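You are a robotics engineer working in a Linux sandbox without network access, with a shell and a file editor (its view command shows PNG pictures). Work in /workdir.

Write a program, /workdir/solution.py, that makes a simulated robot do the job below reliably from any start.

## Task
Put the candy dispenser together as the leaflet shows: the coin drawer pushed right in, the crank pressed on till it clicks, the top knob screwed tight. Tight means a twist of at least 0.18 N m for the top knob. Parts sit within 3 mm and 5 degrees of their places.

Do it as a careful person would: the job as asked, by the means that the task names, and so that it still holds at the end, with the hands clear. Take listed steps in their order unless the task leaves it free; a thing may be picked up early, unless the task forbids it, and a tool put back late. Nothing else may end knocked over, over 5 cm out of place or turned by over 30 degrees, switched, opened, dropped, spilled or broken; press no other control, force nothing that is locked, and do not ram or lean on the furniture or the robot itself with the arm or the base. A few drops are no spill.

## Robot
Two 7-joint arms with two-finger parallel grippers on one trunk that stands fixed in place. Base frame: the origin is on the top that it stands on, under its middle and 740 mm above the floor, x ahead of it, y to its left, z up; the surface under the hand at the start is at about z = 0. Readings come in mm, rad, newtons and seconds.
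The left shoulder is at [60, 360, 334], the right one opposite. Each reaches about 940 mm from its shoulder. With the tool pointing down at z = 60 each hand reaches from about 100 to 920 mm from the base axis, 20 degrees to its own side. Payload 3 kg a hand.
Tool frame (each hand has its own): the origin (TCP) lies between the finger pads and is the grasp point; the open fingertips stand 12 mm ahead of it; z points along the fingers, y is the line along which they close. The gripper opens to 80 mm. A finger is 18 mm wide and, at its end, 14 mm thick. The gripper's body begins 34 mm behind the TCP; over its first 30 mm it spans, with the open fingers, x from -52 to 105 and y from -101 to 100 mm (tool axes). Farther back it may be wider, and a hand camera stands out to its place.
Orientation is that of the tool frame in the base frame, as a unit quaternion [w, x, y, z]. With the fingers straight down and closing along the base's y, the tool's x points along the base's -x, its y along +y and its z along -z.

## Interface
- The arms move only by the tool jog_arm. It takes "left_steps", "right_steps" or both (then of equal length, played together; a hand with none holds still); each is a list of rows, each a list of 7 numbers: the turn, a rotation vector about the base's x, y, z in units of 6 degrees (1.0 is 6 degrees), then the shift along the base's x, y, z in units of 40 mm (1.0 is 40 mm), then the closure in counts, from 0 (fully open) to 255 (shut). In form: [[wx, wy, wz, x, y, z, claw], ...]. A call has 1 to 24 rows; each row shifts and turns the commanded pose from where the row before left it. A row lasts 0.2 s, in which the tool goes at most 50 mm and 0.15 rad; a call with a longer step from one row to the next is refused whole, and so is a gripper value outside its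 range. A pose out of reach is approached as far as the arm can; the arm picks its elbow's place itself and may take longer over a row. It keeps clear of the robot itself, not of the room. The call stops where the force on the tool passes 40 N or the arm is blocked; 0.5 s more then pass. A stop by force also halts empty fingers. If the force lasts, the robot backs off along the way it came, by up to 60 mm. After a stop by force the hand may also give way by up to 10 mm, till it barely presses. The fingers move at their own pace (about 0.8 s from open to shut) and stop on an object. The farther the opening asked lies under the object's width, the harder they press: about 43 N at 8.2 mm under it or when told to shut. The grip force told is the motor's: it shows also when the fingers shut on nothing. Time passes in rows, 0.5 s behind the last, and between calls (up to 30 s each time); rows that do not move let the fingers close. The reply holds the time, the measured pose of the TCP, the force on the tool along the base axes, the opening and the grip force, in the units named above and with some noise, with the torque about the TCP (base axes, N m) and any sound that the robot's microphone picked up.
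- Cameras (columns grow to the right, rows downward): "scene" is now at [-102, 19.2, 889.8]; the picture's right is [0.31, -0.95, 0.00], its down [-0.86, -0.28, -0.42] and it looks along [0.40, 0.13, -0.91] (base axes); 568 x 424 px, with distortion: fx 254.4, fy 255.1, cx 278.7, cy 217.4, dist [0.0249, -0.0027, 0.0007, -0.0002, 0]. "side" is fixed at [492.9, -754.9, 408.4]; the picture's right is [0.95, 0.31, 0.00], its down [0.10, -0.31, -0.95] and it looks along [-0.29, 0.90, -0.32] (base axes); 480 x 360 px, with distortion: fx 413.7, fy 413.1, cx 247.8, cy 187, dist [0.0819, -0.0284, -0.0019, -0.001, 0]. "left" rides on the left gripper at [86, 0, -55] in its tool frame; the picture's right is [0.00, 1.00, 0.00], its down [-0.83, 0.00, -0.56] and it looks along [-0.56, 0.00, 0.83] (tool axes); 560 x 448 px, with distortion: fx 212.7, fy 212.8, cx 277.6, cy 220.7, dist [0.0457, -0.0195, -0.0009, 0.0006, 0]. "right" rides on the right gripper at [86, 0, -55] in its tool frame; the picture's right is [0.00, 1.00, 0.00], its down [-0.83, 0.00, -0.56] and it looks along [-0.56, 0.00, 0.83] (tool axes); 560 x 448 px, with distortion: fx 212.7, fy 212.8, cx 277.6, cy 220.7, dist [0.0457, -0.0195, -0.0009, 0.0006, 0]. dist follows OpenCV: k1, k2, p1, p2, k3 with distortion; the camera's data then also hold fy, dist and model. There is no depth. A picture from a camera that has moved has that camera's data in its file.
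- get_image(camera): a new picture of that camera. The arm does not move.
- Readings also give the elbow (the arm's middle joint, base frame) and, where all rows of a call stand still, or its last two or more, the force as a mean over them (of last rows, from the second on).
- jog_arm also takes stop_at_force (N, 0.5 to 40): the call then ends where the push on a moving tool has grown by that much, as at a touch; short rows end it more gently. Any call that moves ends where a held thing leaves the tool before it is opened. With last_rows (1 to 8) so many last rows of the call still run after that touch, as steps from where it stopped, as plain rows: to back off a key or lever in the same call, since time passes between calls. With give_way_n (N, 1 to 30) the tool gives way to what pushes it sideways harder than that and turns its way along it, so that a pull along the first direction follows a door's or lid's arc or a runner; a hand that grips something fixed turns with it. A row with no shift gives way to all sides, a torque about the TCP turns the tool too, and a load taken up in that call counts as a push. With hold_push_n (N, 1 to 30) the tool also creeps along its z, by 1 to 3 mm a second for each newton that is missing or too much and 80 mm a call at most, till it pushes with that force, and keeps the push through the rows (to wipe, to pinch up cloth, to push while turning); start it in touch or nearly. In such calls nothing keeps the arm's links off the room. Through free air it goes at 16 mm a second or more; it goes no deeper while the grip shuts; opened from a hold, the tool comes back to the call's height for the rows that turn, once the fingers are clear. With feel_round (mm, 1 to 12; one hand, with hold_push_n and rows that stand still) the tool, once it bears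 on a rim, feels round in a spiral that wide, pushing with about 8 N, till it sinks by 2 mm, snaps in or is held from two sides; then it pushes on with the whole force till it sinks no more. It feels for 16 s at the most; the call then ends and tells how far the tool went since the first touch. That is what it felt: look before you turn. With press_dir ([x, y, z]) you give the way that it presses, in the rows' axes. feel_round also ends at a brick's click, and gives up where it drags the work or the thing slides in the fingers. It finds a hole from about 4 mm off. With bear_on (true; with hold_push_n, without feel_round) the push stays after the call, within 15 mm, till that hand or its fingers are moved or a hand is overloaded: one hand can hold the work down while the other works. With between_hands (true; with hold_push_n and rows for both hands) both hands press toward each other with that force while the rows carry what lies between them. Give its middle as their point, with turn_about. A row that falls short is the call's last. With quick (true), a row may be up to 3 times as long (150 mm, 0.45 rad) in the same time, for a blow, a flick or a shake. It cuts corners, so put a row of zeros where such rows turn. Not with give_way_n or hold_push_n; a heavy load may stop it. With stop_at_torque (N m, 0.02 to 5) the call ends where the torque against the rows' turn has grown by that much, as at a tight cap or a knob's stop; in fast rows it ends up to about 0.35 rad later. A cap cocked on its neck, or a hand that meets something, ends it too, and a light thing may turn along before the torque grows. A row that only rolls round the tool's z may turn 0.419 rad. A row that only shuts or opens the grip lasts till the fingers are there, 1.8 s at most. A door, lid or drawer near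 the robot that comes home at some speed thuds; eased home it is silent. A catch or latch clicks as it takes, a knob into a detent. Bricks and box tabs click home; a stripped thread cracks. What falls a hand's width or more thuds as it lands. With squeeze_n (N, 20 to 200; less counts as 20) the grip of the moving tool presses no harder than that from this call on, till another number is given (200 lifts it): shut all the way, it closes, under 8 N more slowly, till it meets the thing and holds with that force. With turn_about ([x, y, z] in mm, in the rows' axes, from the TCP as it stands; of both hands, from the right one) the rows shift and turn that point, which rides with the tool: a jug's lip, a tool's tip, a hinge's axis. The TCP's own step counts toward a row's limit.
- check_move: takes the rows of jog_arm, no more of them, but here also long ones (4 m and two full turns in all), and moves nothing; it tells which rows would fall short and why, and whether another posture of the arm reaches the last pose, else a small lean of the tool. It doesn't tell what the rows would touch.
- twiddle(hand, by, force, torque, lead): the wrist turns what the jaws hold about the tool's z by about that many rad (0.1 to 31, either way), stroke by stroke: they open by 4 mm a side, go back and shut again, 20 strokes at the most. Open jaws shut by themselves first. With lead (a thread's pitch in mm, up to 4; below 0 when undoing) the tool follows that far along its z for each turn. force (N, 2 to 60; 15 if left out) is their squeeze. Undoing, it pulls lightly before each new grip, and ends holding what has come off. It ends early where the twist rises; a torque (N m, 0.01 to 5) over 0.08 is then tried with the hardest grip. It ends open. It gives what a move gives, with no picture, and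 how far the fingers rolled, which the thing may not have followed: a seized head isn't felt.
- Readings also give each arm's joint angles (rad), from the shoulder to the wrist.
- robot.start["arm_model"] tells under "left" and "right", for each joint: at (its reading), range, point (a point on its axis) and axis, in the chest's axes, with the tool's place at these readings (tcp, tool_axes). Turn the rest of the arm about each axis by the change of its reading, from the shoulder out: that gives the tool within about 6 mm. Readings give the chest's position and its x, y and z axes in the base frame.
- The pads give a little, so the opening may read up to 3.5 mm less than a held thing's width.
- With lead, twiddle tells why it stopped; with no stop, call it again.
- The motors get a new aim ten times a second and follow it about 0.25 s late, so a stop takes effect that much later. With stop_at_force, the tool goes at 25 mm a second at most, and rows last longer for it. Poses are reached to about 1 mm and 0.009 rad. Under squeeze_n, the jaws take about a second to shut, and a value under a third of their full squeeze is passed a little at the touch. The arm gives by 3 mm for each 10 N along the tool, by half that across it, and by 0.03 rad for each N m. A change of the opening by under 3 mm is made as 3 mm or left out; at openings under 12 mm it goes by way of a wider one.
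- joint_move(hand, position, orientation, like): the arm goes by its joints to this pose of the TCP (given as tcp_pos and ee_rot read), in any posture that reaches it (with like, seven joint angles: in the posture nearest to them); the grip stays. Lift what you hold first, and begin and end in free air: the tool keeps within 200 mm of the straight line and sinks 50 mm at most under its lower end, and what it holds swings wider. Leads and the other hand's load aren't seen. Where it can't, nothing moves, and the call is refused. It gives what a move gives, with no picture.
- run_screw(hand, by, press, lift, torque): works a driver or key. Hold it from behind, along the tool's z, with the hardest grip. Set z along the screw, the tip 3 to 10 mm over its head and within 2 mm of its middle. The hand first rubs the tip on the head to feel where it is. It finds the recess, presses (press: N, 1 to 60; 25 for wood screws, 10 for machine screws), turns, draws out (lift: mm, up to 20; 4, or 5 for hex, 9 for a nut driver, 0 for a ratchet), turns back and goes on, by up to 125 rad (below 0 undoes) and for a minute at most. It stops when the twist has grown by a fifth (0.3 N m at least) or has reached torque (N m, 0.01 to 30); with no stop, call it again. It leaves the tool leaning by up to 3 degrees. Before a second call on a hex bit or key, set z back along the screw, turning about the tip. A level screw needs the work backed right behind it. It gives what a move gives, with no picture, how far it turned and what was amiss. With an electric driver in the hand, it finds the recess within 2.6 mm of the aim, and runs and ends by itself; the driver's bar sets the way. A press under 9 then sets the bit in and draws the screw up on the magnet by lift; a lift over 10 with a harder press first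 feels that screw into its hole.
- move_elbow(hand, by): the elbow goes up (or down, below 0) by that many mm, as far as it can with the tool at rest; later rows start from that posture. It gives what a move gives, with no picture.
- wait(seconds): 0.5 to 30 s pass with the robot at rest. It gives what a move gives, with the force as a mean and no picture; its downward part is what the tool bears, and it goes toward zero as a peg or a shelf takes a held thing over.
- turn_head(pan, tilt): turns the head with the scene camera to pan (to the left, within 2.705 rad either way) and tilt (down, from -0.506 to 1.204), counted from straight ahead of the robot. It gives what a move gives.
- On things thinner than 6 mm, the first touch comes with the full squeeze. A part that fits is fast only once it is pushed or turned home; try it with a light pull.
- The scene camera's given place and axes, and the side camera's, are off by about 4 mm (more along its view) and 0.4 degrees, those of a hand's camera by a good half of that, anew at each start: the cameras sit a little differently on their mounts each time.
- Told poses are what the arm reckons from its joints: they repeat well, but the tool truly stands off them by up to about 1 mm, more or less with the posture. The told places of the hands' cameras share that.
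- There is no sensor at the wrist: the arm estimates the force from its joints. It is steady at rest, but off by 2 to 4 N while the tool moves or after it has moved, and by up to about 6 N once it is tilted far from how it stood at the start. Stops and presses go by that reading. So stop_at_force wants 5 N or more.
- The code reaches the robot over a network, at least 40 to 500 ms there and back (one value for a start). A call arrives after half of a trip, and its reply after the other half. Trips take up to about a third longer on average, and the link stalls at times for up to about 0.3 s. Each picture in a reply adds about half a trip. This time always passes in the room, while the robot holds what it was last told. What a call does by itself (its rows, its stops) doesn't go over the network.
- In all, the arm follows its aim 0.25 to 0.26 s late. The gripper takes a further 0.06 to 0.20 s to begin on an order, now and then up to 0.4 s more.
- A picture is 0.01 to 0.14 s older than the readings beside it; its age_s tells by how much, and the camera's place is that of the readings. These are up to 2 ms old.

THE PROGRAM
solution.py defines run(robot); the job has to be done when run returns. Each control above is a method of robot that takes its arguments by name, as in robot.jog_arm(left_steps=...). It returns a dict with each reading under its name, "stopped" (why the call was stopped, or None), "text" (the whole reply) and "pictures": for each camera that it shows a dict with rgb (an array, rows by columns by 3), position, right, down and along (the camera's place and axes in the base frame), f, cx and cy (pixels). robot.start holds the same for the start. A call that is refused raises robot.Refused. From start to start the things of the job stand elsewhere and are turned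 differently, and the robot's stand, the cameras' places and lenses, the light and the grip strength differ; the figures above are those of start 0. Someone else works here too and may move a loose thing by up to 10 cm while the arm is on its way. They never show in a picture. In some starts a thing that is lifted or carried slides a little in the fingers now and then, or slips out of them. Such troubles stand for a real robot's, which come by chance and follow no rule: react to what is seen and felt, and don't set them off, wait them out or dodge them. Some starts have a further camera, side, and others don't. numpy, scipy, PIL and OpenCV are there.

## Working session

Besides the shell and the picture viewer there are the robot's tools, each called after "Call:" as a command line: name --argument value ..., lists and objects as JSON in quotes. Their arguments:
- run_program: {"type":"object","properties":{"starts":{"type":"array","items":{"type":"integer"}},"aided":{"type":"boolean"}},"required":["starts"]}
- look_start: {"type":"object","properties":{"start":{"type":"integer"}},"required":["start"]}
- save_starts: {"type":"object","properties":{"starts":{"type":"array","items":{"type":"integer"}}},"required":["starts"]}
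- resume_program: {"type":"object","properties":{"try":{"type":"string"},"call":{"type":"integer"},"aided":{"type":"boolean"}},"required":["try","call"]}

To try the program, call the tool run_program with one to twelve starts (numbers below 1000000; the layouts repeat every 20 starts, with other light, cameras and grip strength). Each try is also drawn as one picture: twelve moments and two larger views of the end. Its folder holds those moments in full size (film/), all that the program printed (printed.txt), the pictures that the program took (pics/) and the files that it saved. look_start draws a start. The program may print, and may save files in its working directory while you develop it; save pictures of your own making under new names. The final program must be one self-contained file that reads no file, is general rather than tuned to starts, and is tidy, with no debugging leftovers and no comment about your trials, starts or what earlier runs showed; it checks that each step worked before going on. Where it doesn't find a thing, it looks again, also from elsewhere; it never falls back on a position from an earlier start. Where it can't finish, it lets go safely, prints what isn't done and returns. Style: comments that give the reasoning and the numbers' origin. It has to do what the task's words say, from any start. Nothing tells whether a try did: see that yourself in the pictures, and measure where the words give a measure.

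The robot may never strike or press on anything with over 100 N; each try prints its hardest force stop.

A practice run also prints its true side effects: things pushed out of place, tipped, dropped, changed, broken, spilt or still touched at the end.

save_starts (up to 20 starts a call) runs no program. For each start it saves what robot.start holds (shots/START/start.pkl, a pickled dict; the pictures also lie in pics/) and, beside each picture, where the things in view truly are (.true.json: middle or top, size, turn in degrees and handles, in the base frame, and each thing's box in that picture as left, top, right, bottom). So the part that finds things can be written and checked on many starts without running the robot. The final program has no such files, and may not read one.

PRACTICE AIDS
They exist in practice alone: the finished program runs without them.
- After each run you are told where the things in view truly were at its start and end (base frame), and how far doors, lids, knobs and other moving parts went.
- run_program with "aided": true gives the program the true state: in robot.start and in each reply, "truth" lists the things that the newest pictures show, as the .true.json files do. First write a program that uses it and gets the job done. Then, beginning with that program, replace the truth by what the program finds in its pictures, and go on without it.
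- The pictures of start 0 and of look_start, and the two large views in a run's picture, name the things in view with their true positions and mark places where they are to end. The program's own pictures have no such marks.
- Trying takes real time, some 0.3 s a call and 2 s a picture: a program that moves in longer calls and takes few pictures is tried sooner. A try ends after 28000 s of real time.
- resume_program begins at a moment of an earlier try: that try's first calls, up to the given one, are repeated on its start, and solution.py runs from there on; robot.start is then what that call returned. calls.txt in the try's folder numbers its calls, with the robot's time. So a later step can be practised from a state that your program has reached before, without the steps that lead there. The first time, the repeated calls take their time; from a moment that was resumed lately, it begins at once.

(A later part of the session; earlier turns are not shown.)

```bash
cd /workdir && cat src/27_finding*
```

```text
# ---------------------------------------------------------------------------
# Finding things: each has a pattern of colours that is slid over maps of the table
# ---------------------------------------------------------------------------

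CELL = 3.0                                       # of the maps
WORKSPACE = np.array([[-60.0, -780.0], [720.0, 780.0]])


def ramp(value, low, high):
    return np.clip((value - low) / (high - low), 0.0, 1.0)


def table_colour(view, logs):
    """The table's own colour throughout the picture: its sheen makes it paler in places."""
    ground = np.stack(np.meshgrid(np.arange(60, 620, 8), np.arange(-560, 561, 8), [0]), -1).reshape(-1, 3)
    pixels = view.pixels(ground)
    samples = view.sample(pixels[view.inside(pixels) & ~view.hidden(ground)][None], logs)[0]
    greenness = samples[:, 1] - samples[:, ::2].mean(1)
    usual = np.median(samples[greenness > 0.6 * np.percentile(greenness, 85)], 0)
    small = cv2.resize(logs, None, fx=1 / 8, fy=1 / 8, interpolation=cv2.INTER_AREA) - usual
    local = np.zeros_like(small)
    for _ in range(4):
        off = small - local
        like = (np.abs(off[..., ::2] - off[..., 1:2]).max(2) < 0.04) & (np.abs(off[..., 1]) < 0.4)
        weight = np.repeat(like[..., None], 3, 2).astype(np.float32)
        local = cv2.GaussianBlur(weight * small, (0, 0), 5.0) / (cv2.GaussianBlur(weight, (0, 0), 5.0) + 0.03)
    return usual + cv2.resize(local, logs.shape[1::-1])


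def colour_kinds(view):
    """How well each pixel goes with each kind of surface, from 0 to 1.

    Light and colour cast differ, so colours are taken against the table's, in logarithms.
    """
    logs = np.log(view.smooth + 4.0)
    logs -= table_colour(view, logs)
    bright, redder, bluer = logs[..., 1], logs[..., 0] - logs[..., 1], logs[..., 2] - logs[..., 1]
    red = ramp(redder, 0.5, 0.9)
    yellow = ramp(redder - bluer, 0.2, 0.45) * (1 - red) * ramp(bright, -0.8, -0.45)
    plain = (1 - red) * (1 - yellow)
    # Shadows darken the table but leave it green; where it is very dark or very bright, hue tells nothing.
    neutral = plain * np.max([ramp(redder + bluer, 0.08, 0.22), ramp(bright, 0.45, 0.7), ramp(-bright, 1.2, 1.6)], 0)
    return dict(red=red, yellow=yellow, table=plain - neutral, black=neutral * ramp(-bright, 0.05, 0.35),
                grey=neutral * ramp(bright, -0.8, -0.45), white=neutral * ramp(bright, -0.05, 0.25),
                haze=plain * ramp(bright, -0.8, -0.45) * ramp(bluer, 0.005, 0.07))


def hoops(*radii):
    return np.array([radius * level(angle)[:2] for radius in radii
                     for angle in np.linspace(0.0, 2 * math.pi, max(6, round(radius)), endpoint=False)])


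def patch(x0, x1, y0, y1):
    return np.array([(x, y) for x in np.arange(x0, x1 + 0.1, CELL) for y in np.arange(y0, y1 + 0.1, CELL)])


def both_sides(points):
    return np.concatenate([points, points * [1.0, -1.0]])


def quarters(kind, z, points):
    """Clues that ask for the kind on every side: the edge of a large thing would satisfy half of a whole hoop."""
    side = 2 * (points[:, 0] > 0) + (points[:, 1] > 0)
    return [(kind, z, points[side == k], True) for k in range(4)]


def spokes(first, half):
    return np.array([radius * level((first + third + side) * DEG)[:2]
                     for third in (0, 120, 240) for side in (-half, 0, half) for radius in (21, 27)])


class Pattern:
    """A way for a thing to lie. `rest` is its pose then, `turns` are the bearings that differ.

    Each clue gives a kind of surface, the height and the points at which it is looked for,
    and whether it must be there or must not.
    """

    def __init__(self, clues, turns=(0.0,), rest=None):
        self.clues, self.turns, self.rest = clues, np.array(turns) * DEG, pose() if rest is None else rest


ALL_ROUND = range(0, 360, 10)
PATTERNS = {   # the large ones first, since what is found hides what lies behind it
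    "base": [Pattern([("red", 120, hoops(24, 38, 48), True), ("red", 120, hoops(70, 88), False)])],
    "leaflet": [Pattern([("white", 0, patch(-204, 204, -91, -82), True),
                         ("table", 0, patch(-204, 204, -111, -102), True),
                         *(("table", 0, patch(side * 228 - 12, side * 228 + 12, -105, -90), True) for side in (-1, 1))],
                        range(0, 360, 3))],
    "dome": [Pattern([("red", 8, hoops(20, 32, 42), True), ("table", 8, hoops(54, 60), True)])],
    "guard": [Pattern([("yellow", 0, hoops(37), True), ("yellow", 0, spokes(60, 9), True),
                       ("yellow", 0, np.concatenate([spokes(0, 28), hoops(47)]), False)], range(0, 120, 8))],
    "wheel": [Pattern([("white", 8, hoops(37), True), ("white", 8, spokes(60, 22), True),
                       ("white", 8, spokes(0, 14), False), ("table", 8, hoops(50), True)], range(0, 120, 8))],
    "gasket": [Pattern([("black", 8, hoops(44.5), True), ("table", 8, hoops(15, 30), True),
                        ("table", 8, hoops(58), True)])],
    "drawer": [Pattern([("black", 16, patch(-51, 0, -26, 26), True), ("black", 16, patch(8, 23, -4.5, 4.5), True),
                        ("table", 16, both_sides(patch(12, 27, 16, 31)), True),
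                        ("table", 16, np.concatenate([both_sides(patch(-51, -9, 37, 40)),
                                                      patch(-65, -62, -27, 27)]), True)],
                       ALL_ROUND)],
    "ring": [Pattern([("grey", 8, hoops(37.6), True), ("table", 8, hoops(8, 16, 25), True),
                      ("table", 8, hoops(50), True)])],
    "globe": [Pattern([*quarters("haze", 50, hoops(38, 46, 54)), ("table", 50, hoops(76, 86), True)])],
    "knob": [Pattern([("grey", 22, hoops(3, 7, 10), True), *quarters("table", 22, hoops(20, 23, 27))])],
    "crank": [Pattern([("grey", 16, patch(6, 9, -19.5, 19.5), True), ("grey", 16, patch(-9, -3, -3, 3), True),
                       ("table", 16, both_sides(patch(-12, -6, 15, 24)), True),
                       ("table", 16, patch(20, 23, -24, 24), True),
                       ("table", 16, both_sides(patch(0, 15, 31, 34)), True),
                       ("table", 16, patch(-27, -21, -12, 12), True)],
                      ALL_ROUND, pose([-13.0, 0.0, 11.7], turn(11 * DEG * ASIDE))),   # it lies with its hub raised
              Pattern([("grey", 28, patch(-3, 3, -19.5, 19.5), True),
                       ("grey", 28, both_sides(patch(-3, 3, 15, 21)), True),
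                       *(("table", 28, patch(side * 15 - 1.5, side * 15 + 1.5, -24, 24), True) for side in (-1, 1)),
                       *(("table", 28, patch(-6, 6, side * 32 - 1.5, side * 32 + 1.5), True) for side in (-1, 1))],
                      range(0, 180, 10), pose(rotation=turn(-90 * DEG * ASIDE)))],    # or stands on its hub
}
# The base once its top is covered by the wheel, and once the dome is on.
STACKED = Pattern([("red", 120, hoops(50, 53), True), ("table", 120, hoops(15, 30, 42), False),
                   ("red", 120, hoops(70, 88), False)])
TOPPED = Pattern([("red", 238, hoops(20, 32, 42), True), ("red", 238, hoops(60, 70), False)])

TURNED_OVER = ("drawer", "wheel", "guard", "dome")   # the flat parts that can come to lie upside down

# The score from which a find is trusted: between the best false and the worst true one in survey pictures.
CLEAR = dict(base=0.5, leaflet=0.45, dome=0.6, guard=0.45, wheel=0.58, gasket=0.5, drawer=0.55, ring=0.6,
             globe=0.25, knob=0.58, crank=0.58)


def lie_alike(name, first, second, slack=1.0):
    """Whether two poses of a part have the same height and tilt, within so many mm at its rim."""
    return any(np.all(np.abs(first[2] - (second @ twin)[2]) < slack * np.array([0.03, 0.03, 0.03, 1.0]))
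               for twin in PARTS[name].twins[:2])


def is_askew(name, frame):
    """Whether a part lies otherwise than any of its patterns has it: tipped over, leaning, or on top of something."""
    return name in PARTS and not any(lie_alike(name, frame, pattern.rest) for pattern in PATTERNS[name])


def is_overturned(name, frame):
    return name in TURNED_OVER and tilt_of(frame) > 150 * DEG


class Maps:
    """What the views show on level planes over a part of the table."""

    def __init__(self, views, bounds=WORKSPACE, corners=None):
        self.views, self.corners = views, corners
        xs, ys = (np.arange(low, high, CELL) for low, high in bounds.T)
        self.cells = np.stack(np.meshgrid(xs, ys, [0.0], indexing="ij"), -1)[:, :, 0]
        self.kinds = [colour_kinds(view) for view in views]
        self.blocks, self.planes = [], {}

    def hide(self, blocks):
        """From now on, leave out what lies in or behind these blocks."""
        self.blocks += [(*row[:5], row[5] + 6.0, row[6]) for row in blocks]   # their places are not known better

    def plane(self, z):
        """For each view, the cells' pixels and how much it counts there: most where it looks straight down."""
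        points = self.cells + z * UP
        sparse = points[1::3, 1::3]

        def share(hidden):
            return cv2.resize(1.0 - hidden.reshape(sparse.shape[:2]).astype(np.float32), points.shape[1::-1])

        if z not in self.planes:
            pixels = [view.pixels(points) for view in self.views]
            self.planes[z] = pixels, [share(view.hidden(sparse.reshape(-1, 3), margin=3.0)) * view.inside(at)
                                      * unit(view.eye - points)[..., 2].astype(np.float32) ** 4
                                      for view, at in zip(self.views, pixels)], 0
        pixels, weights, done = self.planes[z]
        weights = [weight * share(behind_blocks(sparse.reshape(-1, 3), view.eye, self.blocks[done:]))
                   for view, weight in zip(self.views, weights)]
        self.planes[z] = pixels, weights, len(self.blocks)
        return pixels, weights

    def layer(self, kind, z):
        """The weighted sum of that kind over the views, and the sum of the weights."""
        pixels, weights = self.plane(z)
        if kind == "table" and self.corners is not None:   # no green can be asked for beyond the table's edge
            grounds = (view.eye + (self.cells + z * UP - view.eye) * view.eye[2] / (view.eye[2] - z)
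                       for view in self.views)
            weights = [weight * (depth_within(self.corners, ground) > 0.0) for weight, ground in zip(weights, grounds)]
        return (sum(weight * view.sample(at, kinds[kind])
                    for view, kinds, at, weight in zip(self.views, self.kinds, pixels, weights)), sum(weights))

    def find(self, patterns, allowed):
        """The pose at which one of the patterns fits best among the allowed cells; its support is 1 at best."""
        best = Fit(None, 0.0, 0)
        for pattern in patterns:
            layers = {(kind, z): self.layer(kind, z) for kind, z in {clue[:2] for clue in pattern.clues}}
            for angle in pattern.turns:
                score = allowed.astype(np.float32)
                for kind, z, points, wanted in pattern.clues:
                    offsets = np.round(points @ spin(angle)[:2, :2].T / CELL).astype(int)
                    half = np.abs(offsets).max(0)
                    kernel = np.zeros(2 * half + 1, np.float32)
                    np.add.at(kernel, tuple((offsets + half).T), 1.0 / len(offsets))
                    there, seen = (cv2.filter2D(image, -1, kernel, borderType=cv2.BORDER_CONSTANT)
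                                   for image in layers[kind, z])
                    share = (there + 0.02 * (kind == "table")) / (seen + 0.03)   # what is not seen may well be table
                    score *= share if wanted else 1 - share
                cell = np.unravel_index(np.argmax(score), score.shape)
                if score[cell] > best.support:
                    best = Fit(pose(self.cells[cell], spin(angle)) @ pattern.rest, float(score[cell]), 0)
        return best

    def table(self):
        """The corners of the table's top: the hull of the largest green patch."""
        there, seen = self.layer("table", 0)
        green = (there > 0.6 * seen + 0.02).astype(np.uint8)
        green = cv2.morphologyEx(green, cv2.MORPH_OPEN, np.ones((9, 9), np.uint8))
        _, labels, stats, _ = cv2.connectedComponentsWithStats(green)
        patch_cells = self.cells[labels == 1 + np.argmax(stats[1:, cv2.CC_STAT_AREA])]
        return cv2.convexHull(patch_cells[:, :2].astype(np.float32))[:, 0]


def depth_within(corners, points):
    """How far inside a convex polygon the points are."""
    sides = unit(np.roll(corners, -1, 0) - corners)
    inward = sides[:, ::-1] * [-1.0, 1.0]
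    return (points[..., :2] @ inward.T - (corners * inward).sum(1)).min(-1)
```

```bash
cd /workdir && sed -n 250,325p src/20_edges.py; cat src/50_rig.py src/60_survey.py
```

```text
        steps = np.arange(-reach - 1.0, reach + 1.01, 0.5)
        along = across[:, ::-1] * [1.0, -1.0]
        grid = pixels[:, None] + steps[None, :, None] * across[:, None]
        profile = sum(self.sample(grid + side * along[:, None]) for side in (-1.0, 0.0, 1.0)) / 3
        slope = profile[:, 2:] - profile[:, :-2]
        strength = np.where(colour.any(1)[:, None], np.einsum("nsk,nk->ns", slope, colour),
                            np.linalg.norm(slope, axis=2) / math.sqrt(3))
        middle = strength[:, 1:-1]
        peak = (middle >= strength[:, :-2]) & (middle >= strength[:, 2:])
        # Of two edges of like contrast, the nearer one is taken.
        best = np.argmax(np.where(peak, middle, 0.0) * (1 - 0.5 * (steps[2:-2] / reach) ** 2), 1)
        rows = np.arange(len(pixels))
        before, top, after = (strength[rows, best + k] for k in range(3))
        vertex = 0.25 * (before - after) / np.minimum(before - 2 * top + after, -1e-6)
        return steps[best + 2] + np.clip(vertex, -0.5, 0.5), np.where(peak[rows, best], np.maximum(top, 0), 0.0)


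class Fit:
    """A fitted pose. `support` is the share of the edge points in view that lie on an edge."""

    def __init__(self, frame, support, count):
        self.frame, self.support, self.count = frame, support, count


def fit(views, shape, guess, spread, reach=(6, 4, 2.5, 1.5, 1.5), faint=6.0):
    """The pose near `guess` at which the edges of `shape` lie best on those in the views.

    shape(eye, up) gives the edges that show from a point, both in the thing's own frame.
    `spread` is how far the guess may be off: three shifts and three turns along its
    own axes, 0 for what is known. `reach` is the width of the search in each round,
    in pixels, and `faint` the contrast below which an edge counts for less.
    """
    spread = np.maximum(np.asarray(spread, float), 1e-6)
    change, support, count = np.zeros(6), 0.0, 0
    for width in reach:
        frame = nudged(guess, change)
        slopes, offsets, trust = [], [], []
        for view in views:
            local = shape(carry(inverse(frame), view.eye), frame[2, :3])
            edges = local.placed(frame)
            keep = view.inside(view.pixels(edges.point)) & ~view.hidden(edges.point)
            if not keep.any():
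                continue
            local, edges = local.only(keep), edges.only(keep)
            pixels, across = view.normals(edges)
            offset, contrast = view.find_edges(pixels, across, edges.colour, width)
            moves = [view.pixels(carry(nudged(guess, change + 1e-3 * step), local.point)) - pixels
                     for step in np.eye(6)]
            slopes.append(np.stack([(move * across).sum(1) / 1e-3 for move in moves], 1))
            offsets.append(offset)
            trust.append(np.minimum(contrast / faint, 1.0) ** 2)
        if not slopes:
            return Fit(frame, 0.0, 0)
        slopes, offsets, trust = np.concatenate(slopes), np.concatenate(offsets), np.concatenate(trust)
        step = np.zeros(6)
        for scale in np.geomspace(width, max(width / 5, 0.35), 6):
            # Neighbouring points share their errors, so each counts as good to a pixel only.
            weight = trust / (1 + ((offsets - slopes @ step) / scale) ** 2) ** 2
            step = np.linalg.solve((slopes.T * weight) @ slopes + np.diag(spread ** -2.0),
                                   (slopes.T * weight) @ offsets - change / spread ** 2)
        change += step
        support = float(np.mean(trust * (np.abs(offsets - slopes @ step) < 0.8)))
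        count = len(offsets)
    return Fit(nudged(guess, change), support, count)


def best_fit(views, shape, guess, spread, apart_by=3.0, **options):
    """The best of several fits that begin round the guess: a small thing's edges are easily mistaken."""
    starts = [np.zeros(3)] + [apart_by * level(k * 60 * DEG) for k in range(6)]
    return max((fit(views, shape, shifted(guess, start), spread, **options) for start in starts),
               key=lambda found: found.support)


# ---------------------------------------------------------------------------
# The hand's own shape, and where its camera truly sits
# ---------------------------------------------------------------------------


class Rig:
    """The robot, and what it knows of the table."""

    def __init__(self, robot):
        self.robot, self.reply = robot, robot.start
        self.arms = [Arm(self, hand) for hand in HANDS]
        self.fixed = robot_blocks([arm.chain for arm in self.arms])
        self.shunned = shunned_balls([arm.chain for arm in self.arms])
        self.table = None   # the corners of its top
        self.places = {}    # the poses of the base, the leaflet and the loose parts
        self.built = []     # the parts that have been put on the base
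        self.missing = {}   # things that must be found anew, should a step fail, and where to look first
        self.ruled_out = []   # the places at which a close look did not show what is being sought
        self.sounds = ""
        self.setbacks = 0   # in the present step
        self.random = np.random.default_rng(0)

    def call(self, name, **arguments):
        self.reply = getattr(self.robot, name)(**arguments)
        self.sounds += " ".join(line for line in self.reply["text"].splitlines() if line.startswith("heard"))
        for arm in self.arms:
            told = f"{arm.name} hand): the held thing left" in self.reply["text"]
            if arm.holds and (told or arm.gap < arm.width / 2):
                self.missing[arm.holds], arm.holds = arm.tool[:3, 3], None
                raise Trouble("it slipped out of the fingers")

    def clicked(self):
        return "snap" in self.sounds or "click" in self.sounds

    def picture(self, camera):
        return self.robot.get_image(camera=camera)["pictures"][camera]

    def on_table(self, points, margin):
        return depth_within(self.table, points) > margin

    def base_blocks(self, frame):
        blocks = [block(frame, (48, 48), 9, 100), block(frame, radius=54, top=135), block(frame, radius=7, top=270),
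                  block(frame, (12, 30), 2, 95, (74, 0))]   # the drawer's handle and the crank
        if "globe" in self.built:
            blocks += [block(frame, radius=62, top=205), block(frame, radius=47, top=245),
                       block(frame, radius=15, top=285)]
        return blocks

    def blocks_of(self, name):
        frame = self.places[name]
        if name == "base":
            return self.base_blocks(frame)
        if name == "leaflet":   # 420 x 193 x 265 mm; its face leans back from its front edge
            steps = (0, 16, 32, 53, 106, 159, 212, 265)
            return [block(frame, (210, 96.5 - 0.264 * low), 0, high, (0, 0.264 * low))
                    for low, high in zip(steps, steps[1:])]
        balls = load_balls(name, frame)
        middle = (balls[:, :2].min(0) + balls[:, :2].max(0)) / 2
        radius = (np.linalg.norm(balls[:, :2] - middle, axis=1) + balls[:, 3]).max()
        return [block(pose([*middle, 0.0]), radius=radius, top=(balls[:, 2] + balls[:, 3]).max())]

    def blocks(self, near=()):
        """What stands on the table, but for the things in `near`. Tall things not yet found may be anywhere."""
        rows = [row for name in self.places if name not in near for row in self.blocks_of(name)]
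        if "base" not in self.places or "leaflet" not in self.places:
            rows.append(block(pose([430.0, 0.0, 0.0]), (290, 750), 0, 270))
        return rows

    def plans(self, ways, arms=None, **options):
        """Plans for either arm, the best first. The other arm is taken to get out of the way as far as it can."""
        found = []
        for arm in arms or self.arms:
            shoulder = arm.other.chain.points[1]
            for plan in arm.plans(ways, other=(shoulder[None], np.array([75.0])), **options):
                centres, radii = arm.balls(plan.path)
                near = np.linalg.norm(centres - shoulder, axis=1) < radii + 230.0
                room = arm.other.room_from(arm.other.parkings, centres[near], radii[near]).max() if near.any() else 99.0
                plan.cost += max(45.0 - room, 0.0) ** 2 / 200.0
                found += [plan] * bool(room > 17.0)
        return sorted(found, key=lambda plan: plan.cost)

    def make_room(self, arm, path):
        """Get the other arm out of the way of these postures; tells whether it is."""
        other, swept = arm.other, arm.balls(path)
        if other.room_from(other.joints[None], *swept)[0] < 60.0 and other.aloft:
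            rooms = other.room_from(other.parkings, *swept)
            for k in np.argsort(5 * np.abs(other.parkings - other.joints).max(1) - np.minimum(rooms, 60.0))[:3]:
                if rooms[k] > 15.0 and other.travel(other.parkings[k]):
                    break
        return other.room_from(other.joints[None], *swept)[0] > 15.0

    def bring(self, arm, goal):
        """Bring an arm to a posture, if need be after the other has made room for its swing."""
        swing = arm.joints + np.linspace(0.0, 1.0, 12)[:, None] * (goal - arm.joints)
        return arm.travel(goal) or (self.make_room(arm, swing) and arm.travel(goal))

    def begin(self, plans):
        """Bring an arm to the beginning of the best of the plans that can be carried out.

        After a setback the choice is shaken up, so that the same thing is not tried over and over.
        """
        plans = sorted(plans, key=lambda plan: plan.cost + 0.7 * self.setbacks * self.random.random())
        for plan in itertools.islice((plan for plan in plans if not plan.arm.is_barred(plan.path)), 10):
            arm = plan.arm
            if self.make_room(arm, plan.path) and self.bring(arm, plan.path[0]) and arm.can_follow(plan.way):
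                return plan
            log("barred", plan.arm.name, plan.way[-1][:3, 3], plan.path[0], dump=plan)  #DBG
            arm.barred.append(plan.path[-1])
        raise Trouble("no arm can get there")

    def park(self, arm):
        return any(arm.travel(arm.parkings[k]) for k in np.argsort(np.abs(arm.parkings - arm.joints).max(1))[:3])


# ---------------------------------------------------------------------------
# Looking over the table
# ---------------------------------------------------------------------------

EYE_HEIGHT = 445.0   # from here a hand's camera covers about 900 x 550 mm, at 2 mm a pixel
FIRST_VIEWS = ((380.0, -470.0), (380.0, 470.0), (380.0, 150.0), (380.0, -150.0))
FURTHER_VIEWS = ((230.0, -190.0), (230.0, 190.0), (560.0, 300.0), (560.0, -300.0), (200.0, 600.0), (200.0, -600.0))


def title_of(name):
    return PARTS[name].title if name in PARTS else name


def view_from(rig, place, heading=math.pi, height=EYE_HEIGHT):
    """A picture straight down from above `place`, clearest towards `heading`; None if no arm gets there."""
    eye = np.array([*place[:2], height])
    offsets = np.array([0, 1, -1, 2, -2, 3, -3, 4, -4, 6]) * 30 * DEG
    tools = [tool_pose([0.0, 0.0, 0.0], heading + offset, 34 * DEG) for offset in offsets]   # the camera's own slant
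    tools = [shifted(tool, eye - (tool @ MOUNT)[:3, 3]) for tool in tools]
    plans = rig.plans([[overhead(tool), tool] for tool in tools],
                      [arm for arm in rig.arms if not arm.holds], gap=80.0, load=NO_LOAD, blocks=rig.blocks())
    for plan in plans:
        plan.cost += 0.6 * abs(offsets[plan.index]) + 0.002 * np.linalg.norm((plan.arm.chain.points[1] - eye)[:2])
    try:
        plan = rig.begin(plans)
    except Trouble:
        return None
    arm = plan.arm
    if np.linalg.norm((arm.other.tool[:3, 3] - eye)[:2]) < 480.0:
        rig.park(arm.other)
    arm.grip(80.0)
    arm.advance(plan.way[1], rest=2)
    view = arm.look()
    arm.back_off()
    return view


def square_up(rig, views, guess):
    """The base's pose from a rough place, but for which of its sides is the front."""
    if "dome" in rig.built:   # by then its turn no longer matters
        return fit(views, topped_edges, pose(guess[:3, 3], rig.places["base"][:3, :3]), [8.0, 8.0, 0.0, 0.0, 0.0, 0.0])
    fits = [fit(views, square_edges, pose(guess[:3, 3], spin(angle * DEG)), [15.0, 15.0, 0.0, 0.0, 0.0, 0.2],
                reach=(14, 9, 6, 4, 2.5, 1.5, 1.5)) for angle in (0, 22, 45, 67)]
    return max(fits, key=lambda found: found.support)


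def redness(views, side):
    """How red that side of the base is where the front has its chrome plate; None if it does not show."""
    points = carry(side, [(57.0, y, z) for y in range(-20, 21, 5) for z in range(42, 86, 5)])
    red = seen = 0.0
    for view in views:
        pixels = view.pixels(points)
        facing = np.maximum(unit(view.eye - points) @ side[:3, 0] - 0.1, 0.0)
        weight = facing * view.inside(pixels) * ~view.hidden(points)
        red += (weight * view.sample(pixels[None], colour_kinds(view)["red"])[0]).mean()
        seen += weight.mean()
    return red / seen if seen > 0.05 else None


def find_front(rig, views):
    """Turn the base's frame to its front, the one side that is not red. Sides that do not show are looked at."""
    sides = [rig.places["base"] @ twin for twin in spins(4)]
    looked = []
    while True:
        reds = [redness(views, side) for side in sides]
        unseen = [k for k, red in enumerate(reds) if red is None]
        fronts = [k for k, red in enumerate(reds) if red is not None and red < 0.5] or unseen
        log("front", reds)  #DBG
        if len(fronts) == 1:
            rig.places["base"] = sides[fronts[0]]
            return
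        # The side away from the robot is the easier one to get before.
        left = sorted(set(fronts) - set(looked), key=lambda k: -sides[k][0, 0])
        if not left:
            raise Trouble("the base's front does not show")
        looked.append(left[0])
        view = view_from(rig, carry(sides[left[0]], 190.0 * AHEAD), bearing(-sides[left[0]][:3, 0]))
        views = views + [view] * (view is not None)


def middle_of(name, frame):
    return load_balls(name, frame)[:, :3].mean(0) * [1.0, 1.0, 0.0]


def locate(rig, views, names, jostled=(), bounds=WORKSPACE):
    """Note the places of those things that show clearly. Gives the best guesses for the others.

    The `jostled` parts are looked for near their known places only, which they keep unless they show elsewhere.
    """
    maps = Maps(views, bounds, rig.table)
    maps.hide(rig.fixed)
    if rig.table is None:
        rig.table = maps.table()
    sought = [name for name in PATTERNS if name in names or name in jostled]
    maps.hide([row for name in rig.places if name not in sought for row in rig.blocks_of(name)])
    allowed = rig.on_table(maps.cells, 10.0) & (room_left(maps.cells[..., None, :], np.zeros(1), rig.fixed) > 15.0)
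    for place in rig.ruled_out:
        allowed &= np.linalg.norm(maps.cells - place, axis=-1) > 30.0
    doubts = {}
    for name in sought:
        covered = name == "base" and "wheel" in rig.built
        near = name in names or np.linalg.norm(maps.cells - middle_of(name, rig.places[name]), axis=-1) < 80.0
        found = maps.find([TOPPED if "dome" in rig.built else STACKED] if covered else PATTERNS[name], allowed & near)
        log("find", name, found.support, at=(name, found.frame))  #DBG
        if found.support < CLEAR[name] and name in names:
            doubts[name] = found.frame
            continue
        if name in names or found.support >= CLEAR[name] and has_moved(name, rig.places[name], found.frame):
            rig.places[name] = square_up(rig, views, found.frame).frame if name == "base" else found.frame
        maps.hide(rig.blocks_of(name))
    return doubts


def search(rig, names, first, jostled=()):
    """Find these things from above the places `first`; then from above the best guesses, and from all over the table.

    Gives the best guesses for those that do not show clearly even then.
    """
    views, visited, doubts = [], [], dict.fromkeys(names)
    further = [place for place in FIRST_VIEWS + FURTHER_VIEWS if place not in first]
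    next_places = list(first)
    while doubts and next_places:
        visited += next_places
        views += [view for view in (view_from(rig, place) for place in next_places) if view]
        doubts = locate(rig, views, list(doubts), jostled) if views else doubts
        guesses = [tuple(frame[:2, 3]) for frame in doubts.values() if frame is not None and len(visited) < 16]
        guesses = [place for place in guesses if min(math.dist(place, other) for other in visited) > 70.0]
        next_places, further = (guesses[:1], further) if guesses else (further[:2], further[2:])
    if "base" in names and "base" not in doubts and "dome" not in rig.built:
        find_front(rig, views)
    return doubts


def measure_lying(name, views, guess):
    """The pose of a part on the table: only its place and its turn about the upright are open."""
    rest, edges = resting(guess), PARTS[name].edges
    to_part = inverse(rest)
    turns = 0.2 if len(PARTS[name].twins) < 24 or is_askew(name, guess) else 0.0
    found = best_fit(views, lambda eye, up: edges(carry(to_part, eye), rest[2, :3]).placed(rest), guess @ to_part,
                     [6.0, 6.0, 0.02, 0.0, 0.0, turns], reach=(9, 6, 4, 2.5, 1.5, 1.5))
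    return Fit(found.frame @ rest, found.support, found.count)


def slants(tilts, step):
    """The turns that lean a thing by each of the tilts, in ways about `step` apart all round (both in degrees)."""
    return [spin(heading) @ turn(tilt * ASIDE) for tilt in np.array(tilts) * DEG
            for heading in np.linspace(0.0, 2 * math.pi, max(1, round(360 / step * math.sin(tilt))), endpoint=False)]


def fit_globe(views, middle):
    """The globe's pose near that place, whichever way it lies; None if it does not show."""
    # On its foot, the middle of its sphere is 47 mm high; on any other side, 58 to 60 mm.
    standing, lying = (best_fit(views, lambda eye, up: ball(np.zeros(3), GLOBE_RADIUS, eye, DARK),
                                pose(middle + height * UP), [8.0, 8.0, 0.7, 0.0, 0.0, 0.0],
                                reach=(14, 9, 6, 4, 2.5, 1.5)) for height in (47.2, 59.0))
    fits = [fit(views, fallen_globe_edges, lying.frame @ pose(rotation=axis), [0.0, 0.0, 0.0, 0.05, 0.05, 0.0],
                (4,), 5.0) for axis in slants(range(30, 181, 10), 10)]
    fits = [fit(views, fallen_globe_edges, found.frame, [1.0, 1.0, 1.0, 0.1, 0.1, 0.0], (4, 2.5, 1.5, 1.5), 5.0)
            for found in [standing, *sorted(fits, key=lambda found: -found.support)[:20]]]
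    best = max(fits, key=lambda found: found.support)
    log("axis", len(views), standing.support, lying.support, fits[0].support, sorted({(round(f.support, 2), round(tilt_of(f.frame) / DEG / 5) * 5, round(bearing(f.frame[:3, 2]) / DEG / 5) * 5) for f in fits})[::-1][:6])  #DBG
    if max(standing.support, lying.support) < 0.2:
        return None
    if best is fits[0]:
        return pose(best.frame[:3, 3] * [1.0, 1.0, 0.0])
    return tipped_globe(best.frame[:3, 3], bearing(best.frame[:3, 2]), tilt_of(best.frame))


def fit_fallen(name, views, guess):
    """The pose of any other part near the guess; None if it does not show. In doubt, it lies as usual."""
    part, middle = PARTS[name], middle_of(name, guess)
    if name == "knob":   # too small to lean on anything, it may lie on its two rims, on its head's side or on its top
        fits = [measure_lying(name, views, grounded(name, middle, slant)) for slant in slants((66, 90, 180), 24)]
    else:
        span = dict(drawer=360, crank=360, wheel=120, guard=120).get(name, 1)   # after which it looks the same
        turns = 0.15 if span > 1 else 0.0
        tilts = [0, 18, 36, 54, 72] + [90] * (name == "crank") + [180] * (name in TURNED_OVER)
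        starts = [grounded(name, middle, slant @ spin(angle * DEG))
                  for slant in slants(tilts, 18) for angle in range(0, span, 20)]
        fits = [fit(views, part.edges, start, [6.0, 6.0, 6.0, 0.15, 0.15, turns], (8, 4)) for start in starts]
        fits = [fit(views, part.edges, found.frame, [3.0, 3.0, 3.0, 0.1, 0.1, turns])
                for found in sorted(fits, key=lambda found: -found.support)[:20]]
    usual = measure_lying(name, views, guess)
    best = max([usual] + [found for found in fits if carry(found.frame, HULLS[name])[:, 2].min() > -2.5],
               key=lambda found: found.support + 0.12 * (found is usual))
    log("fallen", name, len(views), usual.support, sorted({(round(f.support, 2), round(tilt_of(f.frame) / DEG / 5) * 5) for f in fits})[::-1][:6])  #DBG
    if best.support < 0.25:
        return None
    return usual.frame if lie_alike(name, best.frame, usual.frame, 4.0) else best.frame


def measure_fallen(rig, name):
    """Look at a part from close by all round: after a fall it may lie on any side, or lean on something."""
    guess = rig.places[name]
    middle = middle_of(name, guess)
    views = [view_from(rig, middle - 95.0 * level(heading), heading, 275.0) for heading in np.arange(4) * 90 * DEG]
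    views = [view for view in views if view]
    frame = fit_globe(views, middle) if name == "globe" else fit_fallen(name, views, guess)
    if frame is None:
        del rig.places[name]
        rig.ruled_out.append(middle)
        raise Trouble(f"the {title_of(name)} does not show from close by")
    rig.places[name] = frame
    log("lies", name, round(tilt_of(frame) / DEG), _S["T"].get(name, {}).get("tilt"), at=(name, frame))  #DBG


def find_again(rig, name):
    """Find a thing anew, and the parts that it may have knocked against. Repeated setbacks call for more views."""
    place, fell = rig.missing[name][:2], name not in rig.places or is_askew(name, rig.places[name])
    jostled = [other for other in rig.places
               if other in PARTS and other != name and math.dist(rig.places[other][:2, 3], place) < 350.0]
    doubts = search(rig, [name], [tuple(place), *FIRST_VIEWS * (rig.setbacks % 3 == 0 < rig.setbacks)], jostled)
    if doubts and (name == "base" or doubts[name] is None):
        raise Trouble(f"the {title_of(name)} is not to be found")
    rig.places |= doubts
    if name in PARTS and (fell or doubts or rig.setbacks > 1 or name == "globe"):
        measure_fallen(rig, name)
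    del rig.missing[name]


def has_moved(name, before, now):
    """Whether two poses of a part differ by more than those found by its pattern do."""
    distance = math.dist(middle_of(name, before), middle_of(name, now))
    if name == "globe" or is_askew(name, before):   # these match their patterns only vaguely
        return distance > 26.0
    return distance > 14.0 or all(apart(before @ twin, now)[1] > 0.35 for twin in PARTS[name].twins)


def check_place(rig, view, name):
    """See that neither the part has been moved, nor a tall one into the hand's way. Tells whether the part shows."""
    bounds = rig.places[name][:2, 3] + np.array([[-190.0], [190.0]])
    near = [other for other in {name, "globe"} & set(rig.places)
            if apart(rig.places[other], rig.places[name])[0] < 300.0]
    before = dict(rig.places)
    doubts = locate(rig, [view], near, bounds=bounds)
    moved = [other for other in near if has_moved(other, before[other], rig.places[other])]
    rig.places = before | {other: rig.places[other] for other in moved}
    if moved:
        raise Trouble(f"the {title_of(moved[0])} has been moved")
    return name not in doubts


def measure_base(rig, views):
    """The base's pose from close views."""
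    edges, turns = (topped_edges, 0.0) if "dome" in rig.built else (base_edges, 0.1)
    spread, reach = [5.0, 5.0, 0.7, 0.0, 0.0, turns], (9, 6, 4, 2.5, 1.5, 1.5)
    found = fit(views, edges, rig.places["base"], spread, reach)
    if found.support < 0.45:
        found = best_fit(views, edges, rig.places["base"], spread, apart_by=7.0, reach=reach)
    log("base", found.support, found.count, at=("base", found.frame))  #DBG
    if found.support < 0.25 or found.count < 40:
        rig.missing["base"] = rig.places["base"][:3, 3]
        raise Trouble("the base is not where it was")
    rig.places["base"] = shifted(found.frame, -found.frame[2, 3] * UP)   # its height is known better than it is seen
    return rig.places["base"]


def survey(rig):
    """Find out where the hands' cameras truly sit, and where everything is."""
    for arm in rig.arms:
        arm.mount = true_mount(rig.reply["pictures"][arm.name], arm.gap).frame
    for arm in rig.arms:
        arm.follow(shifted(overhead(arm.tool), 70.0 * UP))
    for name in search(rig, list(PATTERNS), FIRST_VIEWS):
        raise Trouble(f"the {title_of(name)} is not to be found")
```

```bash
cd /workdir && cat src/70_grips.py src/75_plans.py
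```

```text
# ---------------------------------------------------------------------------
# How each part is held, and the way that it takes to its seat
# ---------------------------------------------------------------------------

HOVER = 65.0   # mm over a grip from which the hand's camera has the whole part in view
ROD_OPENING = 44.0
THREADED = ("wheel", "guard", "dome", "knob")   # these have a hub, whose bore leaves the rod 0.3 mm a side
LEANS = (-33 * DEG, 53 * DEG)   # beyond these, the camera or the hand's back meets the table
NECK_OUT_OF_REACH = 100 * DEG   # the tilt from which the globe overhangs its neck


class Grip:
    """The tool's pose in the part's frame, the opening to come with, and the width between the pads."""

    def __init__(self, tool, opening, width, cost=0.0):
        self.tool, self.opening, self.width, self.cost = tool, opening, width, cost


def over(point, floor, heading, lean):
    """A tool pose above `point` whose fingers' lowest corner (9 x 12.3 mm from the TCP) is at height `floor`."""
    return tool_pose([*point, floor + 12.3 * math.cos(lean) + 9.0 * abs(math.sin(lean))], heading, lean)


def crank_grips(frame):
    """Across the ends of its bar, so that the pads line it up. The leans are those that it has on the pin."""
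    grips, middle = [], carry(frame, 21.3 * AHEAD)
    for twin in PARTS["crank"].twins:
        for lean in (33, 41, 60):
            tool = frame @ twin @ tool_pose([0.0, 0.0, 0.0], math.pi, lean * DEG)
            if tool[2, 2] < 0.0 and LEANS[0] < math.asin(tool[2, 0]) < LEANS[1]:
                tool = over(middle[:2], max(middle[2] - 11.0, 1.2), bearing(tool[:3, 0]), math.asin(tool[2, 0]))
                grips.append(Grip(inverse(frame) @ tool, 70.0, 46.0))
    return grips


def round_grips(name, leans):
    """Rings are taken by their wall: they are wider than the jaws open, and the gasket would squash."""
    radius, floor, opening, width = {
        "wheel": (0.0, 10.5, 50.0, 22.0), "guard": (0.0, 4.0, 50.0, 22.0), "gasket": (44.5, 1.2, 32.0, 7.0),
        "globe": (0.0, 99.4, 80.0, 66.0), "ring": (37.6, 4.0, 30.0, 6.0), "dome": (0.0, 16.5, 56.0, 27.0),
        "knob": (0.0, 8.0, 56.0, 27.0)}[name]
    headings = (-90, 90) if radius else range(0, 120, 15) if name in ("wheel", "guard") else (0,)
    # The globe's neck is only 6 mm high, and a leaning finger touches it with a corner.
    grips = [Grip(over((radius, 0.0), floor, heading * DEG, lean * DEG), opening, width,
                  abs(lean) / 12.0 * (name == "globe")) for heading in headings for lean in leans]
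    if len(leans) > 1 and name in THREADED:
        # Close to an obstacle, a hub can be had with more lean, a little higher up, by the pads' lowest corners.
        grips += [Grip(over(-short * level(heading * DEG)[:2], max(floor, least), heading * DEG, lean * DEG),
                       opening, width, 1.5)
                  for heading in headings for lean, short, least in ((-38, 0.0, 12.5), (57, 5.0, 8.5))]
    return grips


def seating_grips(name, frame):
    """The grips with which the part, lying at `frame`, can be brought to its seat.

    The rod is longer than the fingers. With a lean of over 45 degrees it passes between the
    hand's body and its camera, so whatever has to go far down the rod is held that way.
    """
    if name == "drawer":
        return [Grip(over((19.0, 0.0), 1.8, math.pi, 45 * DEG), 44.0, 15.0)]
    if name == "crank":
        return crank_grips(frame)
    return round_grips(name, (47,) if name in ("wheel", "guard", "gasket") else (0,))


def finger_height(tool, opening):
    """How high the lowest corner of the open fingers is."""
    return tool[2, 3] - np.abs(tool[2, :3]) @ [9.0, opening / 2 + 14.0, 12.3]


def pinches(frame, leans, point, axis, opening, width, cost):
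    """Grips along `axis` on that point of a small part, raised as far as the fingers need to clear the table."""
    axis, grips = frame[:3, :3] @ axis, []
    if abs(axis[2]) < 0.3:   # the pads will line it up
        axis = unit(axis * [1.0, 1.0, 0.0])
    for side, lean in itertools.product((-1, 1), leans):
        down = unit(axis[2] * axis - UP)
        upright = np.column_stack([side * np.cross(axis, down), side * axis, down])
        tool = pose(carry(frame, point), upright @ turn(lean * DEG * ASIDE))
        rise = max(1.2 - finger_height(tool, opening), 3.0)
        if rise < 10.0 and abs(axis[2]) < 0.7:
            grips.append(Grip(inverse(frame) @ shifted(tool, rise * UP), opening, width, cost))
    return grips


def turning_grips(name):
    """Grips on one end of a part that lies upside down, leaning as far from that end as the table allows.

    The discs are about as wide as the jaws open, or wider, so they are taken across a chord of 74 mm.
    """
    x, opening, width = dict(drawer=(17.0, 44.0, 15.0), dome=(38.5, 80.0, 73.0)).get(name, (25.0, 80.0, 73.0))
    return [Grip(UPSIDE_DOWN @ over((x, 0.0), -10.5, heading * DEG, lean * DEG), opening, width)
            for heading, lean in ((0, -35), (180, 58))]


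def fetching_grips(name, frame, leans):
    """The grips that are good enough to move the part to another place on the table."""
    if is_overturned(name, frame):
        return turning_grips(name)
    if name == "drawer":   # by its handle, without leaning over its front plate; across its tray; or by its back wall
        holds = [((17.0, 0.0), 1.8, 0, 44.0, 15.0), ((-20.0, 0.0), 3.0, 0, 80.0, 58.0),
                 ((-53.0, 0.0), 6.0, 90, 24.0, 3.0)]
        return [Grip(over(point, floor, (heading + side) * DEG, lean * DEG), opening, width, cost=0.4 * k)
                for k, (point, floor, heading, opening, width) in enumerate(holds)
                for side in (0, 180) for lean in leans if k > 0 or lean * math.cos(side * DEG) < 16]
    if name == "crank":    # by the ends of its bar, across one of them, or by its hub
        holds = [(21.3 * AHEAD, ASIDE, 70.0, 46.0, 0.0), (7.0 * AHEAD, UP, 36.0, 18.0, 0.8)]
        holds += [((21.3, side * 19.0, 0.0), axis, 34.0, 13.0, 0.4) for side in (-1, 1) for axis in (AHEAD, UP)]
        return [grip for hold in holds for grip in pinches(frame, leans, *hold)]
    if name == "knob" and is_askew(name, frame):
        return pinches(frame, leans, 16.3 * UP, ASIDE, 50.0, 27.0, 0.0)
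    if name == "globe" and is_askew(name, frame):
        # By its neck, which alone can stand it up, or by the 7 mm high wall of its foot.
        by_foot = [Grip(UPSIDE_DOWN @ over((38.3, 0.0), -6.0, side * 90 * DEG, lean * DEG),
                        26.0, 5.0, 6.0 + abs(lean) / 40.0) for side in (-1, 1) for lean in leans]
        return by_foot + round_grips(name, leans) * (tilt_of(frame) < NECK_OUT_OF_REACH)
    return round_grips(name, leans)


def resting(frame):
    """The same height and tilt, but at the origin, with the y axis (which is level) along y."""
    return pose(frame[2, 3] * UP, spin(math.pi / 2 - bearing(frame[:3, 1])) @ frame[:3, :3])


# How high over its seat a part is let go: where the rod would reach the hand, or a finger the base.
LET_GO = {"wheel": 72.0, "guard": 56.0, "gasket": 2.5, "globe": 0.0, "ring": 3.0, "dome": 0.0, "knob": 0.0}


def route(name):
    """The part's poses in the base's frame, from where it waits while the base is measured to where it is let go."""
    seat = PARTS[name].seat
    if name == "drawer":   # it passes the crank's pin by 8 mm; the hand's back would meet the base on the last 22 mm
        return [shifted(seat, [76.0, 0.0, 35.0]), shifted(seat, [76.0, 0.0, -seat[2, 3]]),
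                shifted(seat, 60.0 * AHEAD), shifted(seat, 22.0 * AHEAD)]
    if name == "crank":
        return [shifted(seat, 50.0 * AHEAD), shifted(seat, 16.0 * AHEAD), seat]
    return [shifted(seat, (ROD_TOP + 20.0 - seat[2, 3]) * UP), shifted(seat, LET_GO[name] * UP)]


def pick_ways(name, frame, held):
    """Straight down to a grip or, for a leaning hand, also along its fingers, under what overhangs."""
    tool, load = frame @ inverse(held), load_balls(name, held)
    hover, back = shifted(tool, HOVER * UP), tool @ pose(-170.0 * UP)
    straight = [overhead(hover, load), overhead(hover, load), hover, tool]
    slanting = [overhead(back, load), back, tool @ pose(-HOVER * UP), tool]
    # On any other way, a finger would hook the globe by its opening, or the hand a flat part that stands on end.
    if is_askew(name, frame) and (name == "globe" or name in TURNED_OVER and tool[2, 2] > -0.7):
        return [slanting]
    return [straight, slanting] if tool[2, 2] > -0.95 else [straight]


def lookouts(tool, base):
    """Two poses beside `tool` from which the camera sees the rod past the load, from ways 90 degrees apart."""
    camera = tool @ MOUNT
    ahead = level(bearing(camera[:3, 2]))
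    shift = (base[:3, 3] - camera[:3, 3]) * [1.0, 1.0, 0.0] - 50.0 * ahead
    return [shifted(tool, shift + side * 52.0 * np.cross(UP, ahead)) for side in (-1, 1)]


def rod_tools(base, leans):
    """Tool poses on the rod. At this height its end stays 12 mm short of the hand's body."""
    return [tool_pose(carry(base, 246.0 * UP), heading * DEG, lean * DEG)
            for heading in range(0, 360, 30) for lean in leans]


def pushing_tool(base, out):
    """The pose at which the shut fingertips touch the drawer's handle while it is `out` mm short of home."""
    return base @ shifted(PARTS["drawer"].seat, (22.6 + out) * AHEAD) @ seating_grips("drawer", None)[0].tool


def seat_way(name, base, twin, held):
    """The tool's way when it holds the part at `held` and sets it turned by `twin`."""
    tools = [base @ stop @ twin @ inverse(held) for stop in route(name)]
    load = load_balls(name, held)
    if name in ("drawer", "crank"):   # the drawer hides the base from above, unless it is tipped aside
        lookout = tools[0] @ pose(rotation=turn(-32 * DEG * ASIDE * (name == "drawer")))
        return [overhead(lookout, load), overhead(tools[0], load), *tools]
    tools = lookouts(tools[0], base) + tools
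    return [overhead(tools[0], load), *tools]


# ---------------------------------------------------------------------------
# Choosing the arm, the grip and, where need be, a better place for a part
# ---------------------------------------------------------------------------

def grouped(grips):
    """The grips that come with the same opening, so that they can be planned together."""
    return [[grip for grip in grips if grip.opening == opening] for opening in {grip.opening for grip in grips}]


def pick_plans(rig, name, frame, grips, arms=None, sunk=0.0):
    """Plans that come down on the part at `frame`, the best first. Each tells its grip.

    To lay a part down, the fingers may be `sunk` mm too low: it then drops by that much.
    """
    twins = [pose()] if name == "crank" else PARTS[name].twins
    if name in THREADED and is_overturned(name, frame):   # a grip on the rim is as good anywhere
        twins = spins(24)
    found = []
    for group in grouped(grips):
        offers = [(way, grip) for grip in group for twin in twins
                  for way in pick_ways(name, frame @ twin, inverse(grip.tool))
                  if finger_height(way[-1], grip.opening) > -sunk]
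        for plan in rig.plans([way for way, _ in offers], arms, gap=group[0].opening, load=NO_LOAD,
                              blocks=rig.blocks((name,))):
            plan.grip = offers[plan.index][1]
            plan.cost += plan.grip.cost + max(-finger_height(plan.way[-1], plan.grip.opening), 0.0)
            found.append(plan)
    return sorted(found, key=lambda plan: plan.cost)


def grasping_plans(rig, name, enough=0.0):
    """Plans that get hold of the part in any way. Further leans are tried till one costs less than `enough`."""
    frame, found = rig.places[name], []
    for leans in ((0,), (-27, -14, 15, 30, 42, 51), (-32, -21, -7, 7, 22, 36, 46)):
        found += pick_plans(rig, name, frame, fetching_grips(name, frame, leans))
        if found and min(plan.cost for plan in found) < (enough if len(leans) == 1 else 4.0):
            break
    return sorted(found, key=lambda plan: plan.cost)


def holding_plans(rig, work, base):
    """Plans for the other arm to take the rod while the arm of `work` is on the last stretch of its way."""
    worker = work.arm.balls(work.path[-3:])
    ways = [[overhead(tool @ pose(-60.0 * UP)), tool @ pose(-60.0 * UP), tool]
            for tool in rod_tools(base, (-25, 0, 30))]
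    return work.arm.other.plans(ways, ROD_OPENING, NO_LOAD, rig.blocks(("base", "crank")), worker,
                                rig.base_blocks(base))


def seat_plans(rig, name, base, held, width, arms=None):
    """Plans that bring the part, held at `held`, to its seat. Each tells how the part is turned there."""
    twins = PARTS[name].twins
    found = rig.plans([seat_way(name, base, twin, held) for twin in twins], arms, gap=width + 16.0,
                      load=load_balls(name, held), blocks=rig.blocks((name, "base")), tall=rig.base_blocks(base))
    for plan in found:
        plan.twin = twins[plan.index]
    if name == "crank":
        found = [plan for arm in rig.arms for plan in [plan for plan in found if plan.arm is arm][:3]]
        for plan in found:
            plan.cost += min((hold.cost for hold in holding_plans(rig, plan, base)), default=math.inf)
        found = sorted((plan for plan in found if plan.cost < math.inf), key=lambda plan: plan.cost)
    return found


def seating_costs(rig, name, frame, base):
    """What it costs to seat the part, for each pair of an arm and a grip that can do it."""
    costs = {}
    for grip in seating_grips(name, frame):
        for plan in seat_plans(rig, name, base, inverse(grip.tool), grip.width)[::-1]:
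            costs[plan.arm, grip] = plan.cost
    return costs


def direct_plans(rig, name, frame, costs):
    """Plans that pick the part up at `frame` such that it can be seated without a change of grip."""
    found = []
    for arm in rig.arms:
        for plan in pick_plans(rig, name, frame, [grip for user, grip in costs if user is arm], [arm]):
            plan.cost += costs[arm, plan.grip]
            found.append(plan)
    return sorted(found, key=lambda plan: plan.cost)


def forecourt(base):
    """The room that the hand and the wrist need before the base's front."""
    return block(base, (150, 150), 0, 30.0, (210, 0))


def free_spots(rig, name, near, base, reserved=()):
    """Places with room round them, within easy reach, not far off and well within the table's edge, the best first."""
    spots = np.array([(x, y, 0.0) for x in range(170, 620, 30) for y in range(-540, 541, 30)])
    spots = spots[rig.on_table(spots, 90.0)]
    blocks = rig.blocks((name,)) + rig.fixed + list(reserved) + [forecourt(base)] * ("crank" not in rig.built)
    size = np.max(np.linalg.norm(PARTS[name].balls[:, :2], axis=1) + PARTS[name].balls[:, 3])
    for_part = room_left(spots[:, None] + 5 * UP, np.array([size]), blocks)
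    for_hand = room_left(spots[:, None] + 90 * UP, np.zeros(1), blocks, enough=190.0)
    reach = np.min([np.linalg.norm((spots - arm.chain.points[1])[:, :2], axis=1) for arm in rig.arms], 0)
    merit = (np.minimum(for_part, 50.0) + 0.6 * np.minimum(for_hand, 190.0) - 0.5 * np.maximum(400.0 - reach, 0.0)
             + 0.3 * np.minimum(depth_within(rig.table, spots), 220.0)
             - 0.08 * np.linalg.norm(spots[:, :2] - near[:2], axis=1))
    chosen = []
    for k in np.argsort(-merit):
        if for_part[k] > 18.0 and all(np.linalg.norm(spots[k] - spot) > 65.0 for spot in chosen):
            chosen.append(spots[k])
    return chosen[:14]


def turns_on_table(name, frame, spot):
    """The poses in which the part can be laid down at that spot: as it lies now but turned, or else more upright.

    The hand can turn a thing by some 80 degrees between two places on the table. So the globe and the knob go from
    their tops to their sides first; and the small parts, let go 4 mm up and leaning a little, settle by themselves.
    A flat part that is held by one end can be turned further and stood on the other: from under 77 degrees,
    it falls on its underside.
    """
    headings = np.arange(6) * 60 * DEG
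    if not is_askew(name, frame):
        return [shifted(twin @ resting(frame), spot) for twin in spins(12 if name in ("drawer", "crank") else 1)]
    if is_overturned(name, frame):
        return [shifted(grounded(name, spot, spin(heading) @ turn(-69 * DEG * ASIDE)), 3.0 * UP) for heading in headings]
    if name == "globe":
        return [pose(spot)] + [tipped_globe(spot, heading, tilt * DEG) for heading in headings for tilt in (63, 84)]
    if name == "knob":
        slant = turn((105 if tilt_of(frame) > 135 * DEG else 18) * DEG * ASIDE)
        return [shifted(grounded(name, spot, spin(heading) @ slant), 4.0 * UP) for heading in headings]
    if name == "crank":
        rest = shifted(PATTERNS[name][0].rest, 4.0 * UP)
        return [pose(spot, spin(heading)) @ rest @ twin for heading in headings for twin in PARTS[name].twins]
    return turns_on_table(name, pose(), spot)


def fetch_plans(rig, name, base, reserved):
    """Plans that pick the part up to lay it where a direct plan works, or at least better. Each tells that pose."""
    frame, picks, askew = rig.places[name], {}, is_askew(name, rig.places[name])
    costs = seating_costs(rig, name, PATTERNS[name][0].rest if askew else frame, base)
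    for plan in grasping_plans(rig, name) if costs else []:
        picks.setdefault((plan.arm, plan.grip), plan)
    picks = [plan for arm in rig.arms
             for plan in [plan for plan in picks.values() if plan.arm is arm][:12 if askew else 4]]
    found = []
    for tried, spot in enumerate(free_spots(rig, name, frame[:3, 3], base, reserved) if picks else []):
        for goal in turns_on_table(name, frame, spot):
            if name == "globe" and is_askew(name, goal):   # from there it has yet to be stood up by its neck
                onward = [6.0 + tilt_of(goal) + plan.cost
                          for plan in pick_plans(rig, name, goal, round_grips(name, (42,)))]
            elif is_askew(name, goal):
                onward = [0.0]
            else:
                onward = [plan.cost for plan in direct_plans(rig, name, goal, costs)]
            for pick in picks if onward else []:
                for plan in pick_plans(rig, name, goal, [pick.grip], [pick.arm], 4.0)[:1]:
                    option = Plan(pick.arm, pick.index, pick.way, pick.path, pick.cost + plan.cost + onward[0])
                    option.grip, option.goal = pick.grip, goal
                    found.append(option)
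        enough = min(pick.cost for pick in picks) + 1.0 + 0.7 * tried
        if found and (tried > 4 or min(plan.cost for plan in found) < enough):
            break
    return sorted(found, key=lambda plan: plan.cost)
```

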